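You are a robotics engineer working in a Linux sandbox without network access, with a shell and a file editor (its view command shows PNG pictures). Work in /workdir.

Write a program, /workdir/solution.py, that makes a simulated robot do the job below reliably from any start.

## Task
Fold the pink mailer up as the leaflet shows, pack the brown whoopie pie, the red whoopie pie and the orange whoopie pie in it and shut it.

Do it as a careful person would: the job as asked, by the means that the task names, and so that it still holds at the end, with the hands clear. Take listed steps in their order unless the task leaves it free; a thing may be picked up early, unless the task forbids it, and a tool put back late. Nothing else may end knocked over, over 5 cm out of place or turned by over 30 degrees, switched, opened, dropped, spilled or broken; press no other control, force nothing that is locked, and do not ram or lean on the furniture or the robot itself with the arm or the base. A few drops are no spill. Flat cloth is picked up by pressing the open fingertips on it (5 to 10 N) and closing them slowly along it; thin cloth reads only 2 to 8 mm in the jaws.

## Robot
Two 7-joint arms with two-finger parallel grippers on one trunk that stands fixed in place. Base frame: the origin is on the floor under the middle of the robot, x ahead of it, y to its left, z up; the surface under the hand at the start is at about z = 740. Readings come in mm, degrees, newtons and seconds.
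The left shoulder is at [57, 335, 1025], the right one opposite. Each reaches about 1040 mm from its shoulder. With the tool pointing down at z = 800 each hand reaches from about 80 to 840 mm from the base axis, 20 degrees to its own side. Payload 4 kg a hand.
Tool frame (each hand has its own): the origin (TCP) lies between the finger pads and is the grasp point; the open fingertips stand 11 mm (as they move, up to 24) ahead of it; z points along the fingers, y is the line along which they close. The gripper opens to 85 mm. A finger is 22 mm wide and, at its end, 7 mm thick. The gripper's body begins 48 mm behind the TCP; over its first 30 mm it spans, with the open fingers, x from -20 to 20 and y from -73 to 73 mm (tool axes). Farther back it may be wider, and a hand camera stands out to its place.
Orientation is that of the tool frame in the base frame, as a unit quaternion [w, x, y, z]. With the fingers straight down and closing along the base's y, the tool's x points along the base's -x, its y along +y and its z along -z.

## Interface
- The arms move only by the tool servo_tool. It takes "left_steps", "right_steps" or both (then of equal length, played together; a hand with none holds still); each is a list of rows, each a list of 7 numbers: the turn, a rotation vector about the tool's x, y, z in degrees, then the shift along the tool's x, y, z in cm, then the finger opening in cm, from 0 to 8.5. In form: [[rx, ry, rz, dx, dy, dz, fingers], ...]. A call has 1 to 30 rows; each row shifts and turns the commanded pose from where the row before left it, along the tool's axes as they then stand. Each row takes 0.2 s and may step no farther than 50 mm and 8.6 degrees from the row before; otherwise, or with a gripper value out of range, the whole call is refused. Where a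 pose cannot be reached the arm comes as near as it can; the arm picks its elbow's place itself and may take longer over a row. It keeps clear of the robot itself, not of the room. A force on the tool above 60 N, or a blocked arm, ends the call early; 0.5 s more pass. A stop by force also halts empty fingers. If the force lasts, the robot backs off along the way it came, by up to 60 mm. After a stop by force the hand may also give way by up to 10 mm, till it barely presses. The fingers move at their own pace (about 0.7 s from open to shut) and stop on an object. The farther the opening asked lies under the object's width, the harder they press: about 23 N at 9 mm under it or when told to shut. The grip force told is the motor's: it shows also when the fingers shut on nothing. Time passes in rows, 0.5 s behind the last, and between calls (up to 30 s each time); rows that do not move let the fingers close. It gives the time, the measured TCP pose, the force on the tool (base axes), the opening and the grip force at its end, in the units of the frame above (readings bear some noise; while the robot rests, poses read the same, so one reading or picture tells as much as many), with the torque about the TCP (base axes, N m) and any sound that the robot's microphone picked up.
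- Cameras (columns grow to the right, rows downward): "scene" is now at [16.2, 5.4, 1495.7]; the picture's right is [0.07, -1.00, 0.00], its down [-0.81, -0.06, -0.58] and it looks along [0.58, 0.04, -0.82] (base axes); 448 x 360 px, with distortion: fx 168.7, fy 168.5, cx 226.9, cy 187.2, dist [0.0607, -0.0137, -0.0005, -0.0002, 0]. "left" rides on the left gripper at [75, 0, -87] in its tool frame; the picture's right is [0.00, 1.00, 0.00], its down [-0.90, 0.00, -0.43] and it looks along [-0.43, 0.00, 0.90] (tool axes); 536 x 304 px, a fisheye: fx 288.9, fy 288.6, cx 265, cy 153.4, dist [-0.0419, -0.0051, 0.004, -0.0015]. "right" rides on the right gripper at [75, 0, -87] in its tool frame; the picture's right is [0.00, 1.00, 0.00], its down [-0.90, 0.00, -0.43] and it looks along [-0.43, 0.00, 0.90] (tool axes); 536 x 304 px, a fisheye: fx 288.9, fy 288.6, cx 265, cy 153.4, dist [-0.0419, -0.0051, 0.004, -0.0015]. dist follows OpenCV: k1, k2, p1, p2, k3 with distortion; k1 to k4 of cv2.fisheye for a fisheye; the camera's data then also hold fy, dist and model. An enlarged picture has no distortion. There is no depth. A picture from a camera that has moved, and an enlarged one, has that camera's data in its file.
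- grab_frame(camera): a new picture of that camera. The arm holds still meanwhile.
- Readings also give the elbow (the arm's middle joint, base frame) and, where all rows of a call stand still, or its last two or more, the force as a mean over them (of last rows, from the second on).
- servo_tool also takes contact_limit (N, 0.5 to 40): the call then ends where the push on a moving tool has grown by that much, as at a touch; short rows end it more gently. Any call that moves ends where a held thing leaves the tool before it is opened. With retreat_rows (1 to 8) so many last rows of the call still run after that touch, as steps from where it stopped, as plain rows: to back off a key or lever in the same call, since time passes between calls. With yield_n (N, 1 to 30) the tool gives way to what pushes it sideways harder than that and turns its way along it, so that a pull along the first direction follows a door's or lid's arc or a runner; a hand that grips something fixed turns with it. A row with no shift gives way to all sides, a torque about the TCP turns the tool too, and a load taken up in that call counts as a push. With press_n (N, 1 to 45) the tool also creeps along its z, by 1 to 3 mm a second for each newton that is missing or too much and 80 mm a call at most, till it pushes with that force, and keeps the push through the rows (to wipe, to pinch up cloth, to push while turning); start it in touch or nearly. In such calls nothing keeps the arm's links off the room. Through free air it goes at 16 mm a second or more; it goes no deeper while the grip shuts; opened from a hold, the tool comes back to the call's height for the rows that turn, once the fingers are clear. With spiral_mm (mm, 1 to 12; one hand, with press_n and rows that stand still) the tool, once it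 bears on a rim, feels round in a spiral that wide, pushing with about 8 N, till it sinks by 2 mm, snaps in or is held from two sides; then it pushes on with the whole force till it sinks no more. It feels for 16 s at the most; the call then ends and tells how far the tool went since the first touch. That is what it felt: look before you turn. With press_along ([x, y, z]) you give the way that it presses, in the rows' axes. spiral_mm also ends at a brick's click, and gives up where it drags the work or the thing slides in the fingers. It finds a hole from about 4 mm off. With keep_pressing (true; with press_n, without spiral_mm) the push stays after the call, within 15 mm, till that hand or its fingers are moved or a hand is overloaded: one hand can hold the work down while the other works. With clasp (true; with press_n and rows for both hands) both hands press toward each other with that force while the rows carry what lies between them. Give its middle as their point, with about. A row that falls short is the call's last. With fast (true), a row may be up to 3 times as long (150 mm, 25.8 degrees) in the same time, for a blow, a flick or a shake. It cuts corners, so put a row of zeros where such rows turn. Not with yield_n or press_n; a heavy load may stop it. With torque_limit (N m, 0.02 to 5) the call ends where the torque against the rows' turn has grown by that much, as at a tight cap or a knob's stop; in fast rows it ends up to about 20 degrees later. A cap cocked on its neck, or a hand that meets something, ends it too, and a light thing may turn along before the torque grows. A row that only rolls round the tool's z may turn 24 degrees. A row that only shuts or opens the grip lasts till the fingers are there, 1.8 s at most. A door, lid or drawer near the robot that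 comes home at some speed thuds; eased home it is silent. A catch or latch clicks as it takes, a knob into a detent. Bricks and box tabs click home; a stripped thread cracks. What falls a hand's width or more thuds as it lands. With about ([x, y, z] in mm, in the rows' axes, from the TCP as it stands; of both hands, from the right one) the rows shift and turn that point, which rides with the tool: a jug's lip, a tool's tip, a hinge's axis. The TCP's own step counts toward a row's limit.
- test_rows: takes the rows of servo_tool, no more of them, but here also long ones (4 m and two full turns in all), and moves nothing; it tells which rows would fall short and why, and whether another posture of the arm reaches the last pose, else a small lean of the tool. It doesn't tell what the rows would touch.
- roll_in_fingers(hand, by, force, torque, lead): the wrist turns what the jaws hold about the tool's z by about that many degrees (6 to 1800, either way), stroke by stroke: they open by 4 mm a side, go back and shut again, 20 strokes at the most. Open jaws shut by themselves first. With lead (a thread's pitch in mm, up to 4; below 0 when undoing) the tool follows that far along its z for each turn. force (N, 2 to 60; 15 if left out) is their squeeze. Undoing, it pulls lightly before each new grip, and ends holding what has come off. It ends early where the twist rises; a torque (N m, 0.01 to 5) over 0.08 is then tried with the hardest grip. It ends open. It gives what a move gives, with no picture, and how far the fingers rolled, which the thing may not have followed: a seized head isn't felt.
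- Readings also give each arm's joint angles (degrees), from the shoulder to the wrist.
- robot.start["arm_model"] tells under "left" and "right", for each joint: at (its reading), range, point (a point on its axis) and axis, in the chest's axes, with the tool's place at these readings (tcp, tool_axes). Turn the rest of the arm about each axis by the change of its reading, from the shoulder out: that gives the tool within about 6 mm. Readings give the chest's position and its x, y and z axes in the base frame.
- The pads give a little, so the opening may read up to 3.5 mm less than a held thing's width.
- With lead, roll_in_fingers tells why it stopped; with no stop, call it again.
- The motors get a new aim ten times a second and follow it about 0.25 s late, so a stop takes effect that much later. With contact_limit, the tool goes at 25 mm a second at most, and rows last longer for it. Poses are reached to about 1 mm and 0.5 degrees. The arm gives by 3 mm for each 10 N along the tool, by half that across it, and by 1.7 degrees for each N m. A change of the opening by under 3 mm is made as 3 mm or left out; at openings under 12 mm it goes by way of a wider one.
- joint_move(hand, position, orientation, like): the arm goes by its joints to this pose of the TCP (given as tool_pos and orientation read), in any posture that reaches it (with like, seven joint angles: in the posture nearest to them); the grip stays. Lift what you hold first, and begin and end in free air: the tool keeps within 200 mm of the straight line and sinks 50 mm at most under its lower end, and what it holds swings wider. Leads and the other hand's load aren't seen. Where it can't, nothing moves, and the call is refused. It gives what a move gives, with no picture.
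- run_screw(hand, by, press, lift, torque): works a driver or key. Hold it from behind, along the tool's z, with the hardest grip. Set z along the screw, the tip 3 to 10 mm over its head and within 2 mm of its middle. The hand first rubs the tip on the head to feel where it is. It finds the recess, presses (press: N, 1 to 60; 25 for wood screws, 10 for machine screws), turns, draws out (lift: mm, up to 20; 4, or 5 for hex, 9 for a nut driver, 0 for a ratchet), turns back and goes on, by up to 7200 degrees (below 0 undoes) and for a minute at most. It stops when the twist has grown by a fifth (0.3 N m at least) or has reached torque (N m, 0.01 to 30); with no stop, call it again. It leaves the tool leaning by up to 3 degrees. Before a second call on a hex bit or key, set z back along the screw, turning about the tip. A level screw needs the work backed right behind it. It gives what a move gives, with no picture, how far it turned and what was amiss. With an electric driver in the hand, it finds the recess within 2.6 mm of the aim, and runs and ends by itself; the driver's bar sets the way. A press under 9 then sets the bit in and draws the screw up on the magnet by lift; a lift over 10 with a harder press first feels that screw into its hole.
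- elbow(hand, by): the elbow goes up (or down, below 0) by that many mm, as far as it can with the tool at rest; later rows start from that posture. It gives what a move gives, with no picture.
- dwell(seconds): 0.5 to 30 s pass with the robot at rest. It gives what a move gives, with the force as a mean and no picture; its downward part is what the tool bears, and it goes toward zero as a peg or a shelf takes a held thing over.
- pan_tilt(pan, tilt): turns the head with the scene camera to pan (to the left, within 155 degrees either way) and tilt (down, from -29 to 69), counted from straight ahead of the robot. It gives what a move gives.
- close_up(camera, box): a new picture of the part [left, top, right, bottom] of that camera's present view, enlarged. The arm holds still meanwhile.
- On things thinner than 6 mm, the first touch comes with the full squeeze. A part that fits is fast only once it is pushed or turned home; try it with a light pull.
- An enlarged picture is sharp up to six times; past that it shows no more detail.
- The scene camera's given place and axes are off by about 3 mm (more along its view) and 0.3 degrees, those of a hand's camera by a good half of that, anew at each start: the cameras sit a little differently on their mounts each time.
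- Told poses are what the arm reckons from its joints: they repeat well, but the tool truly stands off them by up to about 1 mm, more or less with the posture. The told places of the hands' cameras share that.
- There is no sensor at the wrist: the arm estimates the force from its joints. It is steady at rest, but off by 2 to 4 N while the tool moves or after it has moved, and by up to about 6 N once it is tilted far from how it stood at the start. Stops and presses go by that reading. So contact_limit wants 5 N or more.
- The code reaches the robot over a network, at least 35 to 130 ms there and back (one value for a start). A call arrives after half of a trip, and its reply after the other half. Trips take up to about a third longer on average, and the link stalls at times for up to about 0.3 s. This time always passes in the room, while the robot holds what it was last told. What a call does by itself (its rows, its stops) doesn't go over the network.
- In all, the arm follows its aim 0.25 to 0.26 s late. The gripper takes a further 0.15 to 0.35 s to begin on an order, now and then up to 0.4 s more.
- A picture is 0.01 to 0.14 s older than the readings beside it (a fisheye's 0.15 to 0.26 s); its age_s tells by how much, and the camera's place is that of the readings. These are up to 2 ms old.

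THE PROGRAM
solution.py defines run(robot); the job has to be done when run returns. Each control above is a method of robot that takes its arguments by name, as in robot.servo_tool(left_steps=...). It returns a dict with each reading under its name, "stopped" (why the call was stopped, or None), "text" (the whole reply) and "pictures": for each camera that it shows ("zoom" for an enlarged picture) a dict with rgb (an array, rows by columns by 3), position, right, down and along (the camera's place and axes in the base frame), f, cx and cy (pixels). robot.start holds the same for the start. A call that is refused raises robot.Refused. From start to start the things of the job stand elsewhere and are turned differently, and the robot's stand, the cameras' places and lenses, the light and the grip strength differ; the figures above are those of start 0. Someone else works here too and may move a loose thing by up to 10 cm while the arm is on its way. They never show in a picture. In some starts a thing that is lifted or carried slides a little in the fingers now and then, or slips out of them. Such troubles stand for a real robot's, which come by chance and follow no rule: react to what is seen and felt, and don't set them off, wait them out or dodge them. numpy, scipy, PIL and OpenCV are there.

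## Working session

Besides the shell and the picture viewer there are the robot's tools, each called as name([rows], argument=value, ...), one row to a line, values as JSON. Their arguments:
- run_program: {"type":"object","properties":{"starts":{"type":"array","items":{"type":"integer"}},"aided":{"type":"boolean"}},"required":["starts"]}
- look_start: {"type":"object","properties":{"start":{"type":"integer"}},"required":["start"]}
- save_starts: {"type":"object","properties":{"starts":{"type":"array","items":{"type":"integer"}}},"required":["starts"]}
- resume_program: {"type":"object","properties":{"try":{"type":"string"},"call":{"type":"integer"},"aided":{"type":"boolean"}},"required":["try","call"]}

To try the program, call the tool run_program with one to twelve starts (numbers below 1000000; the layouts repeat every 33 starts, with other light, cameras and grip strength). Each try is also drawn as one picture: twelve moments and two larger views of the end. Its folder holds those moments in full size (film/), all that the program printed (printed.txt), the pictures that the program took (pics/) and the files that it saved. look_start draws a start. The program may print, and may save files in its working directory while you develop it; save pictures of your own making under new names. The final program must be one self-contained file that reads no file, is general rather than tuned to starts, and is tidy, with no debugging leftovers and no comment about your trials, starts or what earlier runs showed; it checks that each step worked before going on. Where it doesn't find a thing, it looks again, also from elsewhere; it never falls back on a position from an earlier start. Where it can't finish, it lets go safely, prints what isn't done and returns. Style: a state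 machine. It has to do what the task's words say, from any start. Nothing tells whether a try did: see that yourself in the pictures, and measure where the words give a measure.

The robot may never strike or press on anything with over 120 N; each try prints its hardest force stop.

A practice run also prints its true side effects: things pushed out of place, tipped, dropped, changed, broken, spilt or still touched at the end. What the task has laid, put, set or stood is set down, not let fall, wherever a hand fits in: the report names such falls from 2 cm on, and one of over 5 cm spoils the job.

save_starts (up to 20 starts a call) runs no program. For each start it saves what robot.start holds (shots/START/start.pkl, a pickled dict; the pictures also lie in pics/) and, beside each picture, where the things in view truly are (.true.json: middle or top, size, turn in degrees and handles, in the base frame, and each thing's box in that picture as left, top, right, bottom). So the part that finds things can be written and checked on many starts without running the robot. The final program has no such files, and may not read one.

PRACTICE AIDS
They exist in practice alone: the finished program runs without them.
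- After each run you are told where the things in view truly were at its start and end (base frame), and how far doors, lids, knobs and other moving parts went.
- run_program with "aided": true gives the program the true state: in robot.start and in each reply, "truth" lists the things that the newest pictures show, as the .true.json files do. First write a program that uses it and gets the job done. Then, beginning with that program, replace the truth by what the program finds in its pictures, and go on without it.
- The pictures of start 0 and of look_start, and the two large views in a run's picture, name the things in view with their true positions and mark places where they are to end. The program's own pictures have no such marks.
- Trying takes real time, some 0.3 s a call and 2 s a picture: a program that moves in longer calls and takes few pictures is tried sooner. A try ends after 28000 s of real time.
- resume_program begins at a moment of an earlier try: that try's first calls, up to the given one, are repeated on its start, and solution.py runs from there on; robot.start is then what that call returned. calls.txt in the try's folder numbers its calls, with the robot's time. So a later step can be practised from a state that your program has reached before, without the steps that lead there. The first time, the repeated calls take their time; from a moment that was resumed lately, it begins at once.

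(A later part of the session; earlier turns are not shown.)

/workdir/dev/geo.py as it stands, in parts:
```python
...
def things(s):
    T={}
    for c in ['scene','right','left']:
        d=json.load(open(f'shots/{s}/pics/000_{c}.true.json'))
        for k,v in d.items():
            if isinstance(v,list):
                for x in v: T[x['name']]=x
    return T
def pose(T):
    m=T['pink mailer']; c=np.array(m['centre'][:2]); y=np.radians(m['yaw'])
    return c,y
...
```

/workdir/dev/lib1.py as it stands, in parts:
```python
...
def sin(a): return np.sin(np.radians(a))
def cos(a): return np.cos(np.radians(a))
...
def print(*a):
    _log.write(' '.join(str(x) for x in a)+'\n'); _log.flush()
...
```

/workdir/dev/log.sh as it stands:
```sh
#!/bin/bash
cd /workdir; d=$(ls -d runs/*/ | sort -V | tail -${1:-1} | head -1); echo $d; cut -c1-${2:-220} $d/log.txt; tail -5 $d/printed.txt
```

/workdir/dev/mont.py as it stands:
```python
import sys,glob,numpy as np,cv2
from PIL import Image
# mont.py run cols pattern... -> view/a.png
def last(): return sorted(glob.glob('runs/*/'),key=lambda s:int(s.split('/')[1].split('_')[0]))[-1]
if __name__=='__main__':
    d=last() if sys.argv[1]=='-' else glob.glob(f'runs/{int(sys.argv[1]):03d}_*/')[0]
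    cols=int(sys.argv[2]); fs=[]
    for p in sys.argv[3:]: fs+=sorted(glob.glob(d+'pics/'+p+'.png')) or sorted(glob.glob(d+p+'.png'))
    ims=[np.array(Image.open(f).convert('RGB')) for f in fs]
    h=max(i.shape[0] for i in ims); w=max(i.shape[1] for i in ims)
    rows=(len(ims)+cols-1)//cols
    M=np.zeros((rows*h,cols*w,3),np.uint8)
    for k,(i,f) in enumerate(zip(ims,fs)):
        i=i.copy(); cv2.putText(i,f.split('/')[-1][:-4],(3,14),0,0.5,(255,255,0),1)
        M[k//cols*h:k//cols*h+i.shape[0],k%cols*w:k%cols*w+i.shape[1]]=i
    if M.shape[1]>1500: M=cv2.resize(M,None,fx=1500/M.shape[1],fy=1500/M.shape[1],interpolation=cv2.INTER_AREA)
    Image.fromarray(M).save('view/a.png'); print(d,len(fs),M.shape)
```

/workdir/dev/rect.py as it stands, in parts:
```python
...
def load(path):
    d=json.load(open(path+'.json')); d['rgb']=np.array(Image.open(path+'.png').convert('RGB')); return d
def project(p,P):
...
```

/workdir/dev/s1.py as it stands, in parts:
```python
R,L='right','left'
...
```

resume_program(try="047_start17", call=310, aided=true)

```text
start 17: the program ran to its end; ended at 664 s after 47 calls; force stops 0; side effects: none; picture: runs/055_start17/film.png
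truly, at the start (base frame, mm): pink mailer middle [457.0, -144.0, 741.0], turned -88.0 degrees; brown whoopie pie middle [658.0, 90.0, 766.0], turned 121.0 degrees; pink mailer inside top [461.0, -144.0, 743.0], turned -88.0 degrees; red whoopie pie middle [599.0, 150.0, 766.0], turned 135.0 degrees; orange whoopie pie middle [540.0, 209.0, 766.0], turned 149.0 degrees; berry cream round middle [670.0, 328.0, 750.0], turned 90.0 degrees; pink mailer right outer wall middle [461.0, -277.0, 741.0], turned to -0.0 degrees (shut 90.0, open 0.0); pink mailer right back ear middle [539.0, -265.0, 741.0], turned to 0.0 degrees (shut 90.0, open 0.0); pink mailer right wall top middle [461.0, -309.0, 741.0], turned to -0.0 degrees (shut 90.0, open 0.0); serving board middle [599.0, 150.0, 745.0], turned 135.0 degrees; vanilla cream round middle [671.0, 412.0, 750.0], turned 90.0 degrees; pink mailer back wall middle [538.0, -142.0, 741.0], turned to -0.0 degrees (shut 90.0, open 0.0); pink mailer right inner wall middle [462.0, -341.0, 741.0], turned to -0.0 degrees (shut 90.0, open 0.0); pink mailer right front ear middle [381.0, -269.0, 741.0], turned to -0.0 degrees (shut 90.0, open 0.0); pink mailer right lid wing middle [620.0, -253.0, 741.0], turned to 0.0 degrees (shut 90.0, open 0.0); pink mailer front wall middle [377.0, -147.0, 741.0], turned to 0.0 degrees (shut 90.0, open 0.0)
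truly, at the end (base frame, mm): pink mailer middle [498.0, -182.0, 741.0], turned -93.0 degrees; brown whoopie pie middle [515.0, -244.0, 759.0], turned 120.0 degrees; red whoopie pie middle [518.0, -119.0, 759.0], turned 128.0 degrees; orange whoopie pie middle [492.0, -182.0, 759.0], turned 145.0 degrees; pink mailer left wall top middle [503.0, -82.0, 800.0], turned to 86.5 degrees (shut 90.0, open 0.0); pink mailer back wall middle [549.0, -184.0, 771.0], turned to 90.9 degrees (shut 90.0, open 0.0); pink mailer lid middle [499.0, -182.0, 797.0], turned to 91.5 degrees (shut 90.0, open 0.0); pink mailer left front ear middle [474.0, -81.0, 769.0], turned to 89.4 degrees (shut 90.0, open 0.0); pink mailer left lid wing middle [504.0, -90.0, 776.0], turned to 89.8 degrees (shut 90.0, open 0.0); pink mailer left outer wall middle [504.0, -79.0, 771.0], turned to 89.5 degrees (shut 90.0, open 0.0); pink mailer left inner wall middle [503.0, -86.0, 772.0], turned to 92.7 degrees (shut 90.0, open 0.0); pink mailer right wall top middle [494.0, -282.0, 799.0], turned to 92.2 degrees (shut 90.0, open 0.0); pink mailer right lid wing middle [495.0, -273.0, 776.0], turned to 93.0 degrees (shut 90.0, open 0.0); pink mailer right inner wall middle [494.0, -278.0, 771.0], turned to 87.1 degrees (shut 90.0, open 0.0); pink mailer right outer wall middle [493.0, -285.0, 771.0], turned to 89.5 degrees (shut 90.0, open 0.0); pink mailer tuck flap middle [450.0, -180.0, 770.0], turned to 88.0 degrees (shut 90.0, open 0.0)
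truly, parts that move: pink mailer right outer wall turns from 90 (shut) to 0 (open) degrees: -0 at the start, -0 to 89.5 on the way, 89.5 at the end; pink mailer right back ear turns from 90 (shut) to 0 (open) degrees: 0 at the start, 0 to 0 on the way, 0 at the end; pink mailer right wall top turns from 90 (shut) to 0 (open) degrees: -0 at the start, -0 to 92.2 on the way, 92.2 at the end; pink mailer back wall turns from 90 (shut) to 0 (open) degrees: -0 at the start, -0 to 91.3 on the way, 90.9 at the end; pink mailer right inner wall turns from 90 (shut) to 0 (open) degrees: -0 at the start, -0 to 87.1 on the way, 87.1 at the end; pink mailer right front ear turns from 90 (shut) to 0 (open) degrees: -0 at the start, -0 to 89.4 on the way, 89.4 at the end; pink mailer right lid wing turns from 90 (shut) to 0 (open) degrees: 0 at the start, 0 to 93 on the way, 93 at the end; pink mailer front wall turns from 90 (shut) to 0 (open) degrees: 0 at the start, 0 to 90 on the way, 89.6 at the end
```

```bash
cd /workdir; dev/log.sh 1 300; python3 dev/mont.py - 4 '*zoom'
```

```text
runs/055_start17/
[ 509. -181.  740.] -90.57293869768347
5      box [509.0, -181.0, 741.0] -91.0 0 B=91 F=90 Li=93 Lw=94 Lo=90 Lt=86 Lid=-18 Rfe=89 Rw=93 Rt=92 Tuck=61
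8 stop l t588 tip [ -1.4 -61.   24.4] err [-1.4  1.  -0.6] F [ 1.5 -2.3  1.5] w 85.1 0.4 q7 39.3 
9 35 r t592 tip [ -1.   -1.5 108.2] err [-1.   0.2  2.1] F [-0.6  2.5  1.7] w 0.0 16.7 q7 -47.6 
10     35 box [511.0, -182.0, 745.0] -92.0 4 B=91 F=90 Li=93 Lw=94 Lo=90 Lt=86 Lid=51 Rfe=89 Ri=87 Rw=93 Tuck=61
12     let box [500.0, -182.0, 741.0] -93.0 0 B=91 F=90 Li=93 Lw=94 Lt=86 Lid=48 Rfe=89 Ri=87 Rw=93 Rt=92 Tuck=61
13 9 r t596 tip [ -1.6 -11.7  75.2] err [-1.6  0.1  2.3] F [ 0.6 -1.4  3.7] w 0.0 16.9 q7 -50.1 
14     9 box [500.0, -182.0, 741.0] -93.0 0 B=91 F=90 Li=93 Lw=91 Lo=90 Lt=86 Lid=76 Ri=87 Rw=93 Rt=92 Tuck=61
18     rest box [500.0, -182.0, 741.0] -93.0 0 F=90 Li=93 Lw=91 Lt=86 Lid=46 Rfe=89 Ri=87 Rw=93 Ro=90 Rt=92 Tuck=61
21 stop r t612 tip [-0.  63.6 49.7] err [ 0.   0.1 -0.3] F [-0.1 -0.1  0.4] w 85.1 0.1 q7 -38.9 
22     stop box [500.0, -182.0, 741.0] -93.0 0 B=91 F=90 Li=93 Lw=91 Lo=90 Lt=86 Lid=46 Ri=87 Rw=93 Rt=92 Tuck=61
23 98 l t616 tip [ -0.  -52.4  92.6] err [-0.1 -0.3  1.4] F [ 1.2 -4.   2.7] w 0.0 16.8 q7 73.1 
24     98 box [501.0, -182.0, 741.0] -93.0 0 B=91 F=90 Li=93 Lw=91 Lo=90 Lt=86 Lid=54 Ri=87 Rw=93 Rt=92 Tuck=93
25 113 l t617 tip [  0.8 -48.3  83.6] err [ 0.8 -1.9  1. ] F [-0.  -5.8  5.6] w 0.0 17.3 q7 66.0 
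26     113 box [501.0, -183.0, 741.0] -93.0 0 B=91 F=90 Li=93 Lw=91 Lo=90 Lt=86 Lid=58 Ri=87 Rw=93 Rt=92 Tuck=106
27 in l t619 tip [  0.5 -54.4  61.3] err [ 0.5 -2.   1. ] F [ 0.8 -4.6  5.2] w 0.0 17.5 q7 62.7 
28     in box [501.0, -183.0, 741.0] -93.0 0 B=91 F=90 Lfe=89 Li=93 Lw=91 Lt=86 Lid=71 Rfe=89 Rw=93 Rt=92 Tuck=103
30     let box [500.0, -182.0, 741.0] -93.0 0 B=91 F=90 Li=93 Lw=91 Lo=90 Lt=86 Lid=71 Ri=87 Rw=93 Rt=92 Tuck=103
32 e10 l t627 tip [ -1.  -26.8  79.2] err [-0.9  0.1  0.3] F [0.5 2.1 2.6] w 0.0 16.0 q7 102.9 
33     press box [499.0, -182.0, 741.0] -93.0 0 B=91 F=90 Lfe=89 Li=93 Lw=90 Lo=90 Lt=86 Lid=78 Rw=93 Rt=92 Tuck=99
34 e3 l t628 tip [ -0.3 -29.   68.9] err [-0.2 -0.2  0.9] F [ 1.9 -1.2  3.6] w 0.0 16.2 q7 102.3 
35     press box [498.0, -182.0, 741.0] -93.0 0 B=91 F=90 Lfe=89 Li=93 Lw=90 Lo=90 Lt=86 Lid=85 Rw=93 Rt=92 Tuck=94
36 e0 l t630 tip [ -0.3 -29.1  64.4] err [-0.3  0.   1.2] F [0.3 0.3 5.4] w 0.0 16.2 q7 102.1 
37     press box [498.0, -182.0, 741.0] -93.0 0 B=91 F=90 Lfe=89 Li=93 Lw=90 Lo=90 Lt=86 Lid=88 Rw=93 Rt=92 Tuck=92
38 e-2 l t630 tip [ -0.4 -28.9  61.3] err [-0.3  0.3  1.2] F [1.4 0.3 4.9] w 0.0 15.9 q7 102.0 
39     press box [498.0, -182.0, 741.0] -93.0 0 B=91 F=90 Lfe=89 Li=93 Lw=90 Lo=90 Lt=86 Lid=90 Rw=93 Rt=92 Tuck=90
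40 e-4 l t632 tip [ -0.4 -29.   58.6] err [-0.4  0.   1.7] F [ 0.2 -0.7  4.5] w 0.0 16.3 q7 101.8 
41     press box [498.0, -182.0, 741.0] -93.0 0 B=91 F=90 Lfe=89 Li=93 Lw=90 Lo=90 Lt=86 Lid=92 Rw=93 Rt=92 Tuck=88
45     off box [498.0, -182.0, 741.0] -93.0 0 B=91 Lfe=89 Li=93 Lw=90 Lo=90 Lt=86 Lid=92 Ri=87 Rw=93 Ro=90 Rt=92
47     later box [498.0, -182.0, 741.0] -93.0 0 B=91 Lfe=89 Li=93 Lw=90 Lo=90 Lt=86 Lid=92 Ri=87 Rw=93 Ro=90 Rt=92
runs/055_start17/ 18 (1498, 1500, 3)
```

View /workdir/view/a.png

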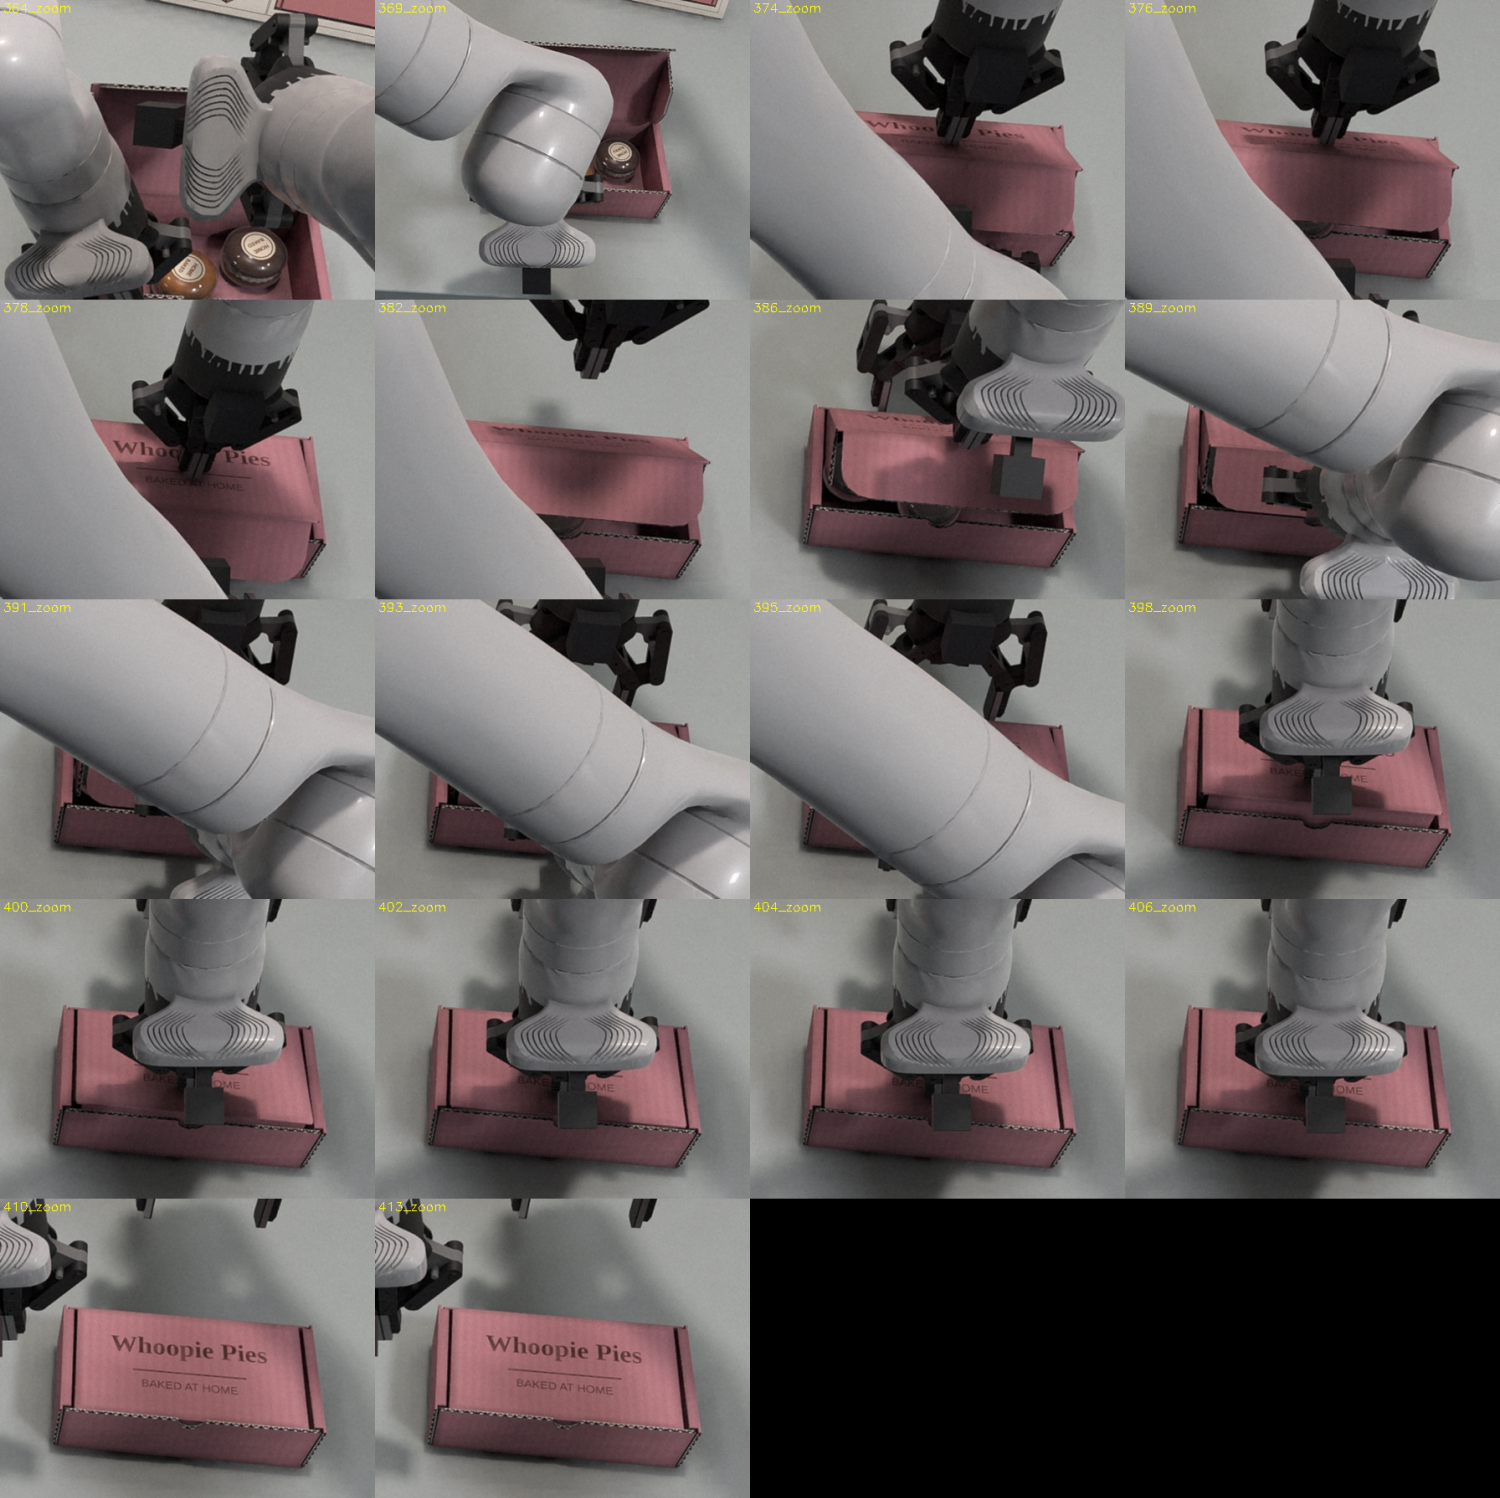

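```bash
cd /workdir; cat dev/geo.py dev/tables.py dev/rect.py dev/kin.py; cat dev/e8.py | head -60
```

```text
import json,pickle,numpy as np,cv2,collections,ast,glob
def things(s):
    T={}
    for c in ['scene','right','left']:
        d=json.load(open(f'shots/{s}/pics/000_{c}.true.json'))
        for k,v in d.items():
            if isinstance(v,list):
                for x in v: T[x['name']]=x
    return T
def pose(T):
    m=T['pink mailer']; c=np.array(m['centre'][:2]); y=np.radians(m['yaw'])
    return c,y
if __name__=='__main__':
  acc=collections.defaultdict(list)
  for s in range(33):
    T=things(s); c,y=pose(T)
    R=np.array([[np.cos(y),-np.sin(y)],[np.sin(y),np.cos(y)]])
    for n,t in T.items():
        if 'mailer' not in n: continue
        for k in ['centre','pivot','top']:
            if k in t: acc[n,k].append(list(R.T@(np.array(t[k][:2])-c))+[t[k][2]])
        if 'handles' in t: acc[n,'handle'].append(list(R.T@(np.array(t['handles'][0][:2])-c))+[t['handles'][0][2]])
        if 'now' in t: acc[n,'now'].append([t['now'],*t['shut_open']])
  for k in sorted(acc): print(k,len(acc[k]),np.round(np.mean(acc[k],0),1),np.round(np.std(acc[k],0),1))
import sys; sys.path.insert(0,'dev')
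import pickle,numpy as np,cv2
from rect import *
from PIL import Image
ims=[]
sel=[int(a) for a in sys.argv[1:]]
for s in sel:
    p=pickle.load(open(f'shots/{s}/start.pkl','rb'))['pictures']['scene']
    sc=0.36
    im=rect(p,[0,0],-90,740,(-450,600),(200,1150),sc).copy()
    for x in range(200,1150,100): cv2.line(im,(0,int((1150-x)*sc)),(6,int((1150-x)*sc)),(255,255,0)); cv2.putText(im,str(x),(8,int((1150-x)*sc)+3),0,0.3,(255,255,0))
    for y in range(-500,450,100): cv2.putText(im,str(y),(int((450-y)*sc)-8,im.shape[0]-3),0,0.3,(255,255,0))
    cv2.putText(im,str(s),(40,20),0,0.7,(255,255,0),2)
    ims.append(im)
Image.fromarray(np.vstack([np.hstack(ims[i:i+4]) for i in range(0,len(ims),4)])).save('view/a.png')
import json,numpy as np,cv2
from PIL import Image
def load(path):
    d=json.load(open(path+'.json')); d['rgb']=np.array(Image.open(path+'.png').convert('RGB')); return d
def project(p,P):
    P=np.asarray(P,float)-np.asarray(p['position'])
    x=P@np.asarray(p['right']);y=P@np.asarray(p['down']);z=P@np.asarray(p['along'])
    m=p.get('model'); fy=p.get('fy',p['f'])
    if m=='fisheye':
        r=np.hypot(x,y)+1e-9; th=np.arctan2(r,z); k=p['dist']
        s=th*(1+k[0]*th**2+k[1]*th**4+k[2]*th**6+k[3]*th**8)/r; a,b=x*s,y*s
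    else:
        a,b=x/z,y/z
        if m=='radial':
            k1,k2,p1,p2,k3=p['dist']; r2=a*a+b*b; s=1+k1*r2+k2*r2**2+k3*r2**3
            a,b=a*s+2*p1*a*b+p2*(r2+2*a*a),b*s+p1*(r2+2*b*b)+2*p2*a*b
    return np.stack([p['f']*a+p['cx'],fy*b+p['cy']],-1)
def rect(p,c,yaw,z,xr,yr,s):
    X,Y=np.meshgrid(np.arange(xr[0],xr[1],1/s),np.arange(yr[1],yr[0],-1/s))
    y=np.radians(yaw)
    P=np.stack([c[0]+X*np.cos(y)-Y*np.sin(y),c[1]+X*np.sin(y)+Y*np.cos(y),np.full_like(X,z)],-1)
    uv=project(p,P).astype(np.float32)
    return cv2.remap(p['rgb'],uv[...,0],uv[...,1],cv2.INTER_CUBIC)
if __name__=='__main__':
    p=load('runs/004_start3/pics/006_zoom')
    im=rect(p,[462,-62],-93.3,743,(-240,240),(-130,280),3)
    for x in range(-240,241,20):
        cv2.line(im,((x+240)*3,0),((x+240)*3,8),(0,0,255),1); cv2.putText(im,str(x),((x+240)*3-12,20),0,0.35,(0,0,255))
    for y in range(-120,281,20):
        cv2.line(im,(0,(280-y)*3),(8,(280-y)*3),(0,0,255),1); cv2.putText(im,str(y),(10,(280-y)*3+4),0,0.35,(0,0,255))
    Image.fromarray(im).save('view/a.png')
import numpy as np,pickle
from scipy.spatial.transform import Rotation as Rot
def rodr(a,t):
    K=np.array([[0,-a[2],a[1]],[a[2],0,-a[0]],[-a[1],a[0],0]]); return np.eye(3)+np.sin(t)*K+(1-np.cos(t))*K@K
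class Arm:
    def __init__(s,st,h):
        m=st['arm_model'][h]; s.at=np.array(m['at']); s.lim=np.array(m['range']); c=np.array(st['chest position']); A=np.array(st['chest axes']).T
        s.pt=c+np.array(m['point'])@A.T; s.ax=np.array(m['axis'])@A.T; s.ax/=np.linalg.norm(s.ax,axis=1)[:,None]
        s.tcp=c+A@m['tcp']; s.R0=A@np.array(m['tool_axes']).T
    def fk(s,q):
        R=np.eye(3); t=np.zeros(3); P=[];X=[]
        for i in range(7):
            P.append(R@s.pt[i]+t); X.append(R@s.ax[i])
            Q=rodr(s.ax[i],np.radians(q[i]-s.at[i])); t=R@(s.pt[i]-Q@s.pt[i])+t; R=R@Q
        return R@s.tcp+t,R@s.R0,np.array(P),np.array(X)
    def jac(s,q):
        p,R,P,X=s.fk(q); return p,R,np.vstack([np.cross(X,p-P).T,X.T*300])
    def ik(s,p,R,q,it=60,mid=0.0):
        q=np.array(q,float); c=s.lim.mean(1); h=(s.lim[:,1]-s.lim[:,0])/2
        for _ in range(it):
            p0,R0,J=s.jac(q); e=np.r_[p-p0,300*Rot.from_matrix(R@R0.T).as_rotvec()]
            Ji=J.T@np.linalg.inv(J@J.T+100*np.eye(6)); dq=np.degrees(Ji@e)
            u=(q-c)/h; dq+=(np.eye(7)-Ji@J)@(-mid*u**5)
            dq*=min(1,15/np.abs(dq).max()); q=np.clip(q+dq,s.lim[:,0]+1,s.lim[:,1]-1)
            if np.linalg.norm(e)<0.2 and np.abs(dq).max()<0.05: break
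        return q,np.linalg.norm(e)
if __name__=='__main__':
    np.set_printoptions(precision=1,suppress=True,linewidth=200)
    st=pickle.load(open('shots/0/start.pkl','rb'))
    for h in ('left','right'):
        a=Arm(st,h); p,R,P,X=a.fk(np.zeros(7)); print(h,p);print(R);print(np.c_[P,X])
        s2=pickle.load(open('shots/5/start.pkl','rb')); print(a.fk(s2[h+'_joint angles'])[0],s2[h+'_tool_pos'])
    for s in range(0,33,3):
        s2=pickle.load(open(f'shots/{s}/start.pkl','rb')); print(s2['left_joint angles'],s2['right_joint angles'],s2['chest position'],s2['pictures']['scene']['position'],s2['pictures']['scene']['f'])
def drag(b,goal):
    for _ in range(4):
        b.look(); b.box(); d=V(*goal,740)-b.c
        if np.linalg.norm(d)<25: break
        Rw=b.Rb.T@DOWN
        b.go(right=[b.P([0,20,60],Rw,85),b.P([0,20,12],Rw,85)])
        b.go(right=[b.P([0,20,-5],Rw,85)],contact_limit=5,step=4)
        b.go(right=[b.cmd['right']]*3,press_n=10)
        q,Q,w=b.cmd['right']; d*=min(1.2,110/np.linalg.norm(d))
        b.go(right=[(q+d,Q,w)],step=12,press_n=10)
        b.go(right=[b.up('right',50)])
def cage(b,turn,goal,diag):
    b.look(); b.box(); c0=b.c.copy(); y0=b.yaw
    def at(m,z): return {h:[b.P([SG[h]*(154+m),SG[h]*diag*(64+m),z],D0)] for h in H}
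    b.go(**at(14,100),tag='over'); b.go(**at(14,10))
    z={}
    for h in H:
        b.go(**{h:at(14,-5)[h]},contact_limit=5,step=3,tag='touch')
    b.go(**at(14,4)); [b.sync(h) for h in H]
    b.go(**at(14,-0.5),step=3,tag='down')
    b.go(**at(1,-0.5),step=3,tag='in')
    way={h:[] for h in H}; n=int(max(abs(turn)/4,np.linalg.norm(V(*goal,740)-c0)/12,1))
    for k in range(1,n+1):
        b.set(c0+(V(*goal,740)-c0)*k/n,y0+turn*k/n)
        for h in H: way[h]+=at(1,-0.5)[h]
    b.go(**way,tag='moved'); b.joints()
    b.go(**at(6,-0.5),step=3); b.go(**at(14,100))
    b.see('want %s %.1f'%(goal,y0+turn))
def main(b):
    drag(b,(470,-200))
    cage(b,-40,(450,-200),-1)
    cage(b,45,(450,-190),-1)
    cage(b,-4,(420,-180),-1)
```

```bash
cd /workdir; python3 - <<'EOF'
import pickle,json
s=pickle.load(open('shots/0/start.pkl','rb'))
for k,v in s.items():
    if k=='pictures':
        for n,p in v.items(): print(n,{a:(b.shape if a=='rgb' else b) for a,b in p.items()})
    elif k=='text': print(k,v[:300])
    else: print(k,str(v)[:1500])
EOF
ls shots/0/pics
```

```text
stopped None
text t: 0.0
left_tool_pos: [481.2, 252.7, 1013.3]
left_orientation: [0.0, 0.0, 1.0, 0.001]
left_contact_force: [0.0, 0.0, 0.0]
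left_wrist_torque: [0.0, 0.0, 0.0]
left_width: 85.2
left_grip_force: 0.0
left_joint angles: [-28.0, 29.2, -59.7, 89.4, 25.7, 76.3, 145.2]
left_elbow: [232.8, 432.0, 1395.0]
right
t 0.0
left_tool_pos [481.2, 252.7, 1013.3]
left_orientation [0.0, 0.0, 1.0, 0.001]
left_contact_force [0.0, 0.0, 0.0]
left_wrist_torque [0.0, 0.0, 0.0]
left_width 85.2
left_grip_force 0.0
left_joint angles [-28.0, 29.2, -59.7, 89.4, 25.7, 76.3, 145.2]
left_elbow [232.8, 432.0, 1395.0]
right_tool_pos [419.5, -188.5, 1076.3]
right_orientation [0.0, 0.0, 1.0, 0.001]
right_contact_force [0.0, 0.0, 0.0]
right_wrist_torque [0.0, 0.0, 0.0]
right_width 85.2
right_grip_force 0.1
right_joint angles [-16.4, 16.1, -49.9, 88.1, 12.4, 81.5, 145.8]
right_elbow [166.0, -368.9, 1430.0]
chest position [0.1, -0.0, 1024.7]
chest axes [[1.0, 0.0004, 0.0], [-0.0004, 1.0, 0.0], [0.0, 0.0, 1.0]]
head pan, tilt [4.3, 54.7]
scene {'position': array([  16.2,    5.4, 1495.7]), 'right': array([ 0.0746, -0.9972,  0.    ]), 'down': array([-0.8143, -0.0609, -0.5773]), 'along': array([ 0.5757,  0.0431, -0.8165]), 'f': 168.7, 'cx': 226.9, 'cy': 187.2, 'fy': 168.5, 'dist': array([ 0.0607, -0.0137, -0.0005, -0.0002,  0.    ]), 'model': 'radial', 'age_s': 0.017, 'rgb': (360, 448, 3)}
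right {'position': array([ 344.6, -188.6, 1162.4]), 'right': array([-2.e-04,  1.e+00,  6.e-04]), 'down': array([ 9.023e-01, -1.000e-04,  4.313e-01]), 'along': array([ 4.313e-01,  6.000e-04, -9.023e-01]), 'f': 288.9, 'cx': 265.0, 'cy': 153.4, 'fy': 288.6, 'dist': array([-0.0419, -0.0051,  0.004 , -0.0015]), 'model': 'fisheye', 'age_s': 0.184, 'rgb': (304, 536, 3)}
left {'position': array([ 405.6,  253.2, 1100.6]), 'right': array([-6.e-04,  1.e+00,  7.e-04]), 'down': array([9.025e-01, 3.000e-04, 4.307e-01]), 'along': array([ 4.307e-01,  9.000e-04, -9.025e-01]), 'f': 288.9, 'cx': 265.0, 'cy': 153.4, 'fy': 288.6, 'dist': array([-0.0419, -0.0051,  0.004 , -0.0015]), 'model': 'fisheye', 'age_s': 0.221, 'rgb': (304, 536, 3)}
arm_model {'left': {'at': [-27.95, 29.19, -59.67, 89.44, 25.74, 76.27, 145.22], 'range': [[-175.0, 175.0], [-126.0, 126.0], [-175.0, 175.0], [2.0, 145.0], [-175.0, 175.0], [-117.0, 117.0], [-175.0, 175.0]], 'point': [[60.0, 330.0, -128.4], [57.5, 334.7, 0.0], [145.1, 388.5, 183.7], [233.0, 431.5, 370.0], [396.7, 311.0, 323.1], [481.1, 252.2, 297.9], [481.1, 252.2, 130.5]], 'axis': [[0.0, 0.0, -1.0], [-0.4687, 0.8833, 0.0], [0.4309, 0.2286, 0.873], [0.4289, 0.7992, -0.421], [0.7981, -0.5536, -0.2377], [0.5701, 0.8216, 0.001], [0.0003, 0.001, -1.0]], 'slides': [False, False, False, False, False, False, False], 'tcp': [481.1, 252.4, -11.6], 'tool_axes': [[-1.0, -0.0004, -0.0003], [-0.0004, 1.0, 0.001], [0.0003, 0.001, -1.0]]}, 'right': {'at': [-16.45, 16.14, -49.92, 88.06, 12.4, 81.52, 145.81], 'range': [[-175.0, 175.0], [-126.0, 126.0], [-175.0, 175.0], [2.0, 145.0], [-175.0, 175.0], [-117.0, 117.0], [-175.0, 175.0]], 'point': [[60.0, -330.0, -128.4], [58.5, -335.2, 0.0], [112.8, -357.8, 202.1], [165.5, -369.1, 405.5], [332.7, -248.0, 376.4], [419.3, -189.0,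 360.9], [419.4, -188.7, 193.4]], 'axis': [[0.0, 0.0, 1.0], [0.2831, 0.9591, 0.0], [-0.2666, 0.0787, -0.9606], [-0.5227, 0.8256, 0.2127], [-0.8183, -0.5558, 0.1463], [-0.5618, 0.8273, 0.0003], [-0.0008, -0.0009, 1.0]], 'slides': [False, False, False, False, False, False, False], 'tcp': [419.5, -188.6, 51.4], 'tool_axes': [[-1.0, 0.0001, -0.0008], [0.0001, 1.0, 0.0009], [0.0008, 0.0009, -1.0]]}}
000_left.json
000_left.png
000_left.true.json
000_right.json
000_right.png
000_right.true.json
000_scene.json
000_scene.png
000_scene.true.json
```

```bash
cd /workdir; python3 - <<'EOF'
import sys; sys.path.insert(0,'dev')
from geo import *
for s in range(33):
    T=things(s); st=pickle.load(open(f'shots/{s}/start.pkl','rb'))
    m=T['pink mailer']; b=T.get('serving board')
    print(s,'blank',m['centre'][:2],m['yaw'],'| board',b and (b['centre'],b['yaw'],b.get('tilt')),'| pies',[T[n+' whoopie pie']['centre'][:2] if n+' whoopie pie' in T else None for n in ('brown','red','orange')],'| L',[int(x) for x in st['left_tool_pos']],'R',[int(x) for x in st['right_tool_pos']],st['head pan, tilt'])
EOF
python3 dev/tables.py 0 1 2 3 4 5 6 7 8 9 10 11 12 13 14 15
```

```text
0 blank [477.0, -134.0] -120.0 | board ([646.0, 220.0, 745.0], -10.0, 0) | pies [[563.0, 235.0], [646.0, 220.0], [729.0, 206.0]] | L [481, 252, 1013] R [419, -188, 1076] [4.3, 54.7]
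1 blank [478.0, -78.0] -103.0 | board None | pies [[677.0, 277.0], [685.0, 194.0], [693.0, 110.0]] | L [468, 276, 1034] R [507, -193, 1004] [-7.7, 51.3]
2 blank [618.0, -220.0] -162.0 | board ([534.0, 85.0, 745.0], -110.0, 0) | pies [[562.0, 164.0], [534.0, 85.0], [505.0, 6.0]] | L [510, 185, 1022] R [517, -268, 1032] [-7.1, 53.5]
3 blank [462.0, -62.0] -93.0 | board ([704.0, 221.0, 745.0], 95.0, 0) | pies [[711.0, 137.0], [704.0, 221.0], [698.0, 305.0]] | L [518, 266, 989] R [438, -137, 1065] [1.5, 51.4]
4 blank [575.0, -121.0] -96.0 | board ([572.0, 188.0, 745.0], -26.0, 0) | pies [[496.0, 225.0], [572.0, 188.0], [647.0, 151.0]] | L [482, 249, 1051] R [520, -157, 1016] [-2.3, 54.2]
5 blank [632.0, -125.0] 175.0 | board ([622.0, 145.0, 745.0], -118.0, 0) | pies [[662.0, 218.0], [622.0, 145.0], [581.0, 71.0]] | L [514, 176, 1018] R [438, -137, 1081] [5.9, 51.4]
6 blank [507.0, -260.0] 113.0 | board ([663.0, 111.0, 745.0], -116.0, 0) | pies [[700.0, 186.0], [663.0, 111.0], [626.0, 35.0]] | L [513, 178, 992] R [489, -236, 985] [-6.7, 46.4]
7 blank [498.0, -91.0] -53.0 | board ([509.0, 168.0, 747.0], 21.0, 1) | pies [[430.0, 139.0], [509.0, 168.0], [587.0, 198.0]] | L [478, 258, 1006] R [509, -190, 989] [16.4, 60.6]
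8 blank [595.0, -217.0] -58.0 | board ([626.0, 165.0, 745.0], 3.0, 0) | pies [[543.0, 159.0], [626.0, 165.0], [710.0, 170.0]] | L [502, 206, 1025] R [481, -253, 1080] [1.3, 61.3]
9 blank [566.0, -262.0] -91.0 | board ([634.0, 192.0, 745.0], 148.0, 0) | pies [[705.0, 147.0], [634.0, 192.0], [563.0, 237.0]] | L [444, 120, 1052] R [501, -208, 1032] [-0.8, 50.2]
10 blank [545.0, -296.0] 141.0 | board ([561.0, 73.0, 745.0], 19.0, 0) | pies [[482.0, 45.0], [561.0, 73.0], [641.0, 100.0]] | L [448, 101, 1062] R [437, -324, 1047] [-5.3, 49.9]
11 blank [519.0, -106.0] -113.0 | board None | pies [[571.0, 154.0], [642.0, 198.0], [713.0, 243.0]] | L [461, 288, 1051] R [515, -174, 1016] [6.8, 44.6]
12 blank [478.0, -151.0] -124.0 | board ([628.0, 178.0, 745.0], 26.0, 0) | pies [[553.0, 142.0], [628.0, 178.0], [704.0, 214.0]] | L [429, 164, 1084] R [442, -126, 1085] [-1.5, 54.0]
13 blank [645.0, -242.0] -81.0 | board None | pies [[899.0, 136.0], [819.0, 160.0], [739.0, 185.0]] | L [323, 556, 1071] R [498, -213, 1012] [-6.4, 49.1]
14 blank [502.0, -130.0] -60.0 | board None | pies [[595.0, 153.0], [678.0, 140.0], [761.0, 127.0]] | L [489, 236, 1071] R [481, -250, 1000] [-9.8, 50.2]
15 blank [647.0, -191.0] 163.0 | board ([651.0, 181.0, 745.0], 137.0, 0) | pies [[713.0, 123.0], [651.0, 181.0], [590.0, 238.0]] | L [483, 247, 1033] R [418, -191, 1076] [7.6, 47.4]
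16 blank [519.0, -119.0] 57.0 | board ([605.0, 255.0, 745.0], 17.0, 0) | pies [[525.0, 230.0], [605.0, 255.0], [686.0, 280.0]] | L [461, 286, 1076] R [435, -147, 1076] [-3.6, 46.7]
17 blank [457.0, -144.0] -88.0 | board ([599.0, 150.0, 745.0], 135.0, 0) | pies [[658.0, 90.0], [599.0, 150.0], [540.0, 209.0]] | L [551, 298, 985] R [490, -235, 1014] [3.2, 55.8]
18 blank [574.0, -105.0] -84.0 | board None | pies [[844.0, 196.0], [760.0, 190.0], [677.0, 184.0]] | L [536, 325, 985] R [505, -201, 980] [-5.6, 38.2]
19 blank [475.0, -177.0] -83.0 | board ([620.0, 104.0, 745.0], -24.0, 0) | pies [[543.0, 138.0], [620.0, 104.0], [696.0, 70.0]] | L [525, 139, 983] R [487, -239, 1041] [-18.8, 65.7]
20 blank [580.0, -266.0] -87.0 | board None | pies [[760.0, -9.0], [707.0, 57.0], [655.0, 123.0]] | L [517, 167, 1025] R [512, -347, 1000] [-3.3, 48.7]
21 blank [610.0, -155.0] -87.0 | board ([777.0, 224.0, 745.0], -12.0, 0) | pies [[695.0, 242.0], [777.0, 224.0], [859.0, 206.0]] | L [501, 210, 1055] R [444, -120, 1073] [0.1, 47.1]
22 blank [565.0, -207.0] -125.0 | board ([645.0, 213.0, 745.0], -160.0, 0) | pies [[724.0, 241.0], [645.0, 213.0], [566.0, 185.0]] | L [479, 255, 1033] R [497, -218, 1004] [-1.7, 51.9]
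23 blank [491.0, -157.0] -114.0 | board None | pies [[683.0, 269.0], [670.0, 186.0], [658.0, 103.0]] | L [478, 256, 1015] R [510, -188, 980] [2.0, 47.9]
24 blank [544.0, -195.0] -117.0 | board ([581.0, 203.0, 745.0], -156.0, 0) | pies [[658.0, 238.0], [581.0, 203.0], [504.0, 169.0]] | L [477, 259, 1035] R [424, -176, 1070] [3.9, 45.3]
25 blank [624.0, -106.0] -115.0 | board ([596.0, 146.0, 747.0], -6.0, 1) | pies [[512.0, 154.0], [595.0, 146.0], [679.0, 139.0]] | L [490, 234, 1049] R [502, -205, 1046] [-12.9, 61.8]
26 blank [581.0, -233.0] -58.0 | board ([652.0, 180.0, 745.0], 61.0, 0) | pies [[611.0, 106.0], [652.0, 180.0], [693.0, 253.0]] | L [516, 171, 995] R [471, -271, 1048] [4.1, 49.2]
27 blank [616.0, -223.0] 17.0 | board ([644.0, 162.0, 745.0], 143.0, 0) | pies [[711.0, 111.0], [644.0, 162.0], [577.0, 213.0]] | L [503, 203, 1027] R [509, -189, 1003] [-4.6, 50.4]
28 blank [617.0, -139.0] -121.0 | board ([728.0, 219.0, 745.0], 107.0, 0) | pies [[752.0, 138.0], [728.0, 219.0], [704.0, 299.0]] | L [546, 307, 994] R [525, -135, 999] [-3.1, 49.4]
29 blank [541.0, -234.0] -107.0 | board ([671.0, 96.0, 745.0], 172.0, 0) | pies [[755.0, 84.0], [671.0, 96.0], [588.0, 108.0]] | L [509, 187, 978] R [463, -284, 1039] [-17.1, 61.1]
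30 blank [625.0, -188.0] 142.0 | board ([657.0, 121.0, 745.0], -25.0, 0) | pies [[581.0, 157.0], [657.0, 121.0], [733.0, 85.0]] | L [498, 217, 1039] R [497, -219, 1046] [-2.9, 58.8]
31 blank [577.0, -107.0] 109.0 | board ([556.0, 225.0, 745.0], -168.0, 0) | pies [[638.0, 242.0], [556.0, 225.0], [473.0, 208.0]] | L [551, 298, 984] R [430, -162, 1063] [5.8, 52.8]
32 blank [422.0, -79.0] -88.0 | board None | pies [[748.0, 186.0], [682.0, 135.0], [615.0, 84.0]] | L [494, 224, 997] R [502, -207, 1005] [4.0, 56.0]
```

View /workdir/view/a.png

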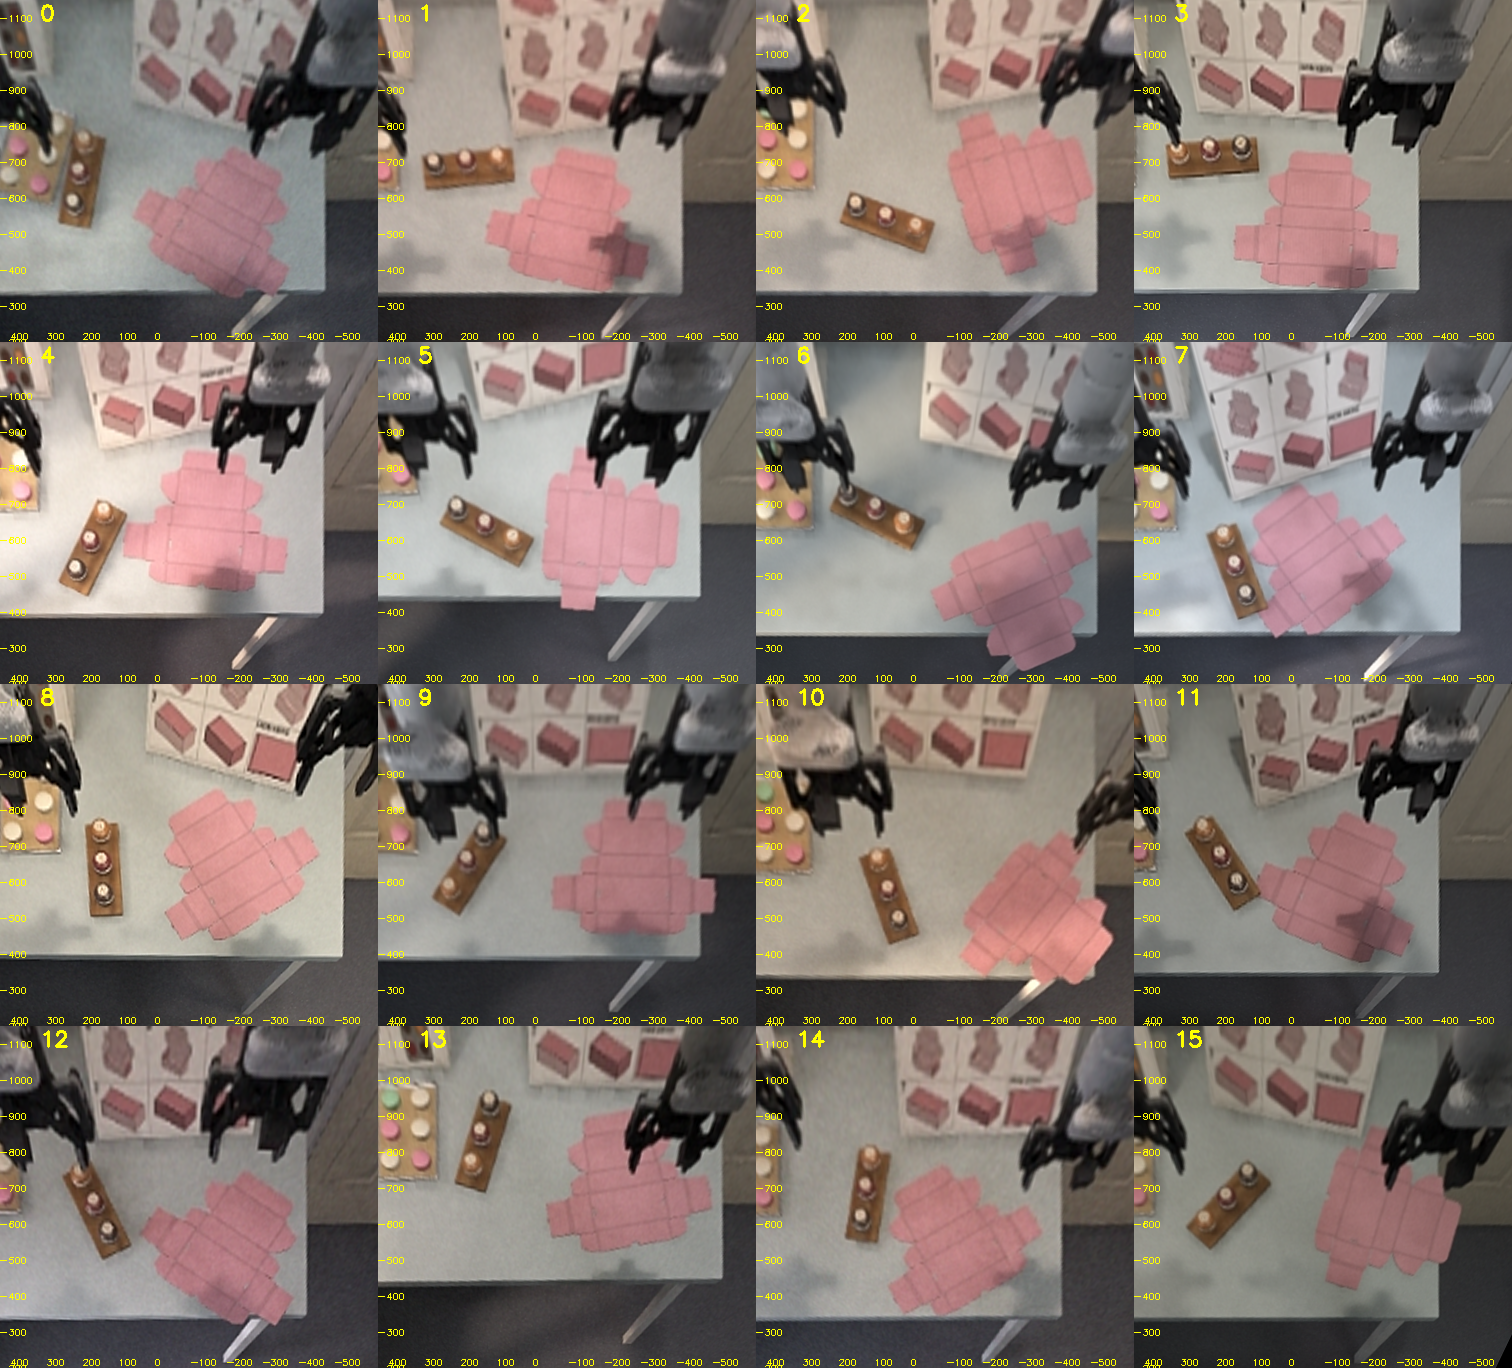

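```bash
cd /workdir; python3 - <<'EOF'
import sys; sys.path.insert(0,'dev')
from geo import *; from rect import *
np.set_printoptions(precision=2,suppress=True,linewidth=200)
acc=collections.defaultdict(list)
def samp(p,P):
    uv=project(p,P); h,w=p['rgb'].shape[:2]; m=(uv[:,0]>2)&(uv[:,0]<w-3)&(uv[:,1]>2)&(uv[:,1]<h-3)
    if m.sum()<len(P)*.6: return None
    return np.median(p['rgb'][uv[m,1].round().astype(int),uv[m,0].round().astype(int)],0)+.5
rng=np.random.default_rng(0)
for s in range(33):
    T=things(s); st=pickle.load(open(f'shots/{s}/start.pkl','rb')); c,y=pose(T); R=np.array([[np.cos(y),-np.sin(y)],[np.sin(y),np.cos(y)]])
    for cam,p in st['pictures'].items():
        P=np.c_[(rng.uniform([-90,-90],[90,150],(300,2)))@R.T+c,np.full(300,743)]; pink=samp(p,P)
        P=np.c_[rng.uniform([450,-300],[750,300],(600,2)),np.full(600,740)]; uv=project(p,P); h,w=p['rgb'].shape[:2]; m=(uv[:,0]>2)&(uv[:,0]<w-3)&(uv[:,1]>2)&(uv[:,1]<h-3)
        C=p['rgb'][uv[m,1].astype(int),uv[m,0].astype(int)]+.5; a=np.log(C[:,0]/C[:,1]); k=(C[:,1]>np.percentile(C[:,1],50))&(a<np.percentile(a,40)+.05); tab=np.median(C[k],0)
        acc[cam,'table'].append([np.log(tab[0]/tab[1]),np.log(tab[2]/tab[1]),tab[1]])
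        f=lambda x:[np.log(x[0]/x[1]*tab[1]/tab[0]),np.log(x[2]/x[1]*tab[1]/tab[2]),x.max()/tab[1]]
        if pink is not None and f(pink)[0]>.1: acc[cam,'pink'].append(f(pink))
        b=np.array(T['brown whoopie pie']['centre']);o=np.array(T['orange whoopie pie']['centre'])
        if cam=='left':
          n=np.cross((o-b)/168,[0,0,1]); x=samp(p,np.array([b+(o-b)*t+n*k-[0,0,16] for t in np.linspace(0,1,9) for k in (-38,38)]))
          if x is not None: acc[cam,'wood'].append(f(x))
          for n in ('brown','red','orange'):
            t=np.linspace(0,6.28,40); x=samp(p,np.array(T[n+' whoopie pie']['centre'])+np.c_[21*np.cos(t),21*np.sin(t),np.full(40,11)])
            if x is not None: acc[cam,n].append(f(x))
for k,v in sorted(acc.items()): v=np.array(v); print(k,len(v),'min',v.min(0),'med',np.median(v,0),'max',v.max(0))
EOF
ls runs/047_start17/pics | grep -v zoom | grep png | tr '\n' ' '; python3 dev/mont.py 47 3 '*left' 
```

```text
('left', 'brown') 32 min [ 0.04 -0.18  0.26] med [ 0.23 -0.09  0.47] max [0.3  0.02 0.62]
('left', 'orange') 33 min [ 0.05 -0.51  0.11] med [ 0.38 -0.38  0.88] max [0.44 0.02 0.99]
('left', 'pink') 31 min [0.19 0.04 0.99] med [0.34 0.06 1.11] max [0.37 0.09 1.34]
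('left', 'red') 33 min [ 0.01 -0.14  0.11] med [ 0.58 -0.03  0.65] max [0.73 0.06 0.74]
('left', 'table') 33 min [ -0.06  -0.11 142.5 ] med [  0.02  -0.05 188.5 ] max [  0.12   0.03 233.5 ]
('left', 'wood') 33 min [ 0.05 -0.44  0.12] med [ 0.31 -0.34  0.8 ] max [ 0.37 -0.01  0.89]
('right', 'pink') 32 min [0.17 0.04 0.96] med [0.33 0.06 1.1 ] max [0.36 0.12 1.34]
('right', 'table') 33 min [ -0.04  -0.19 142.5 ] med [  0.03  -0.05 197.5 ] max [  0.19   0.02 255.5 ]
('scene', 'pink') 33 min [0.24 0.04 0.88] med [0.34 0.06 1.12] max [0.38 0.12 1.3 ]
('scene', 'table') 33 min [ -0.05  -0.12 131.5 ] med [  0.01  -0.04 166.5 ] max [  0.11   0.03 228.5 ]
259_scene.png 262_left.png 275_left.png 277_left.png 290_left.png 292_left.png 302_left.png 305_scene.png runs/047_start17/ 6 (567, 1500, 3)
```

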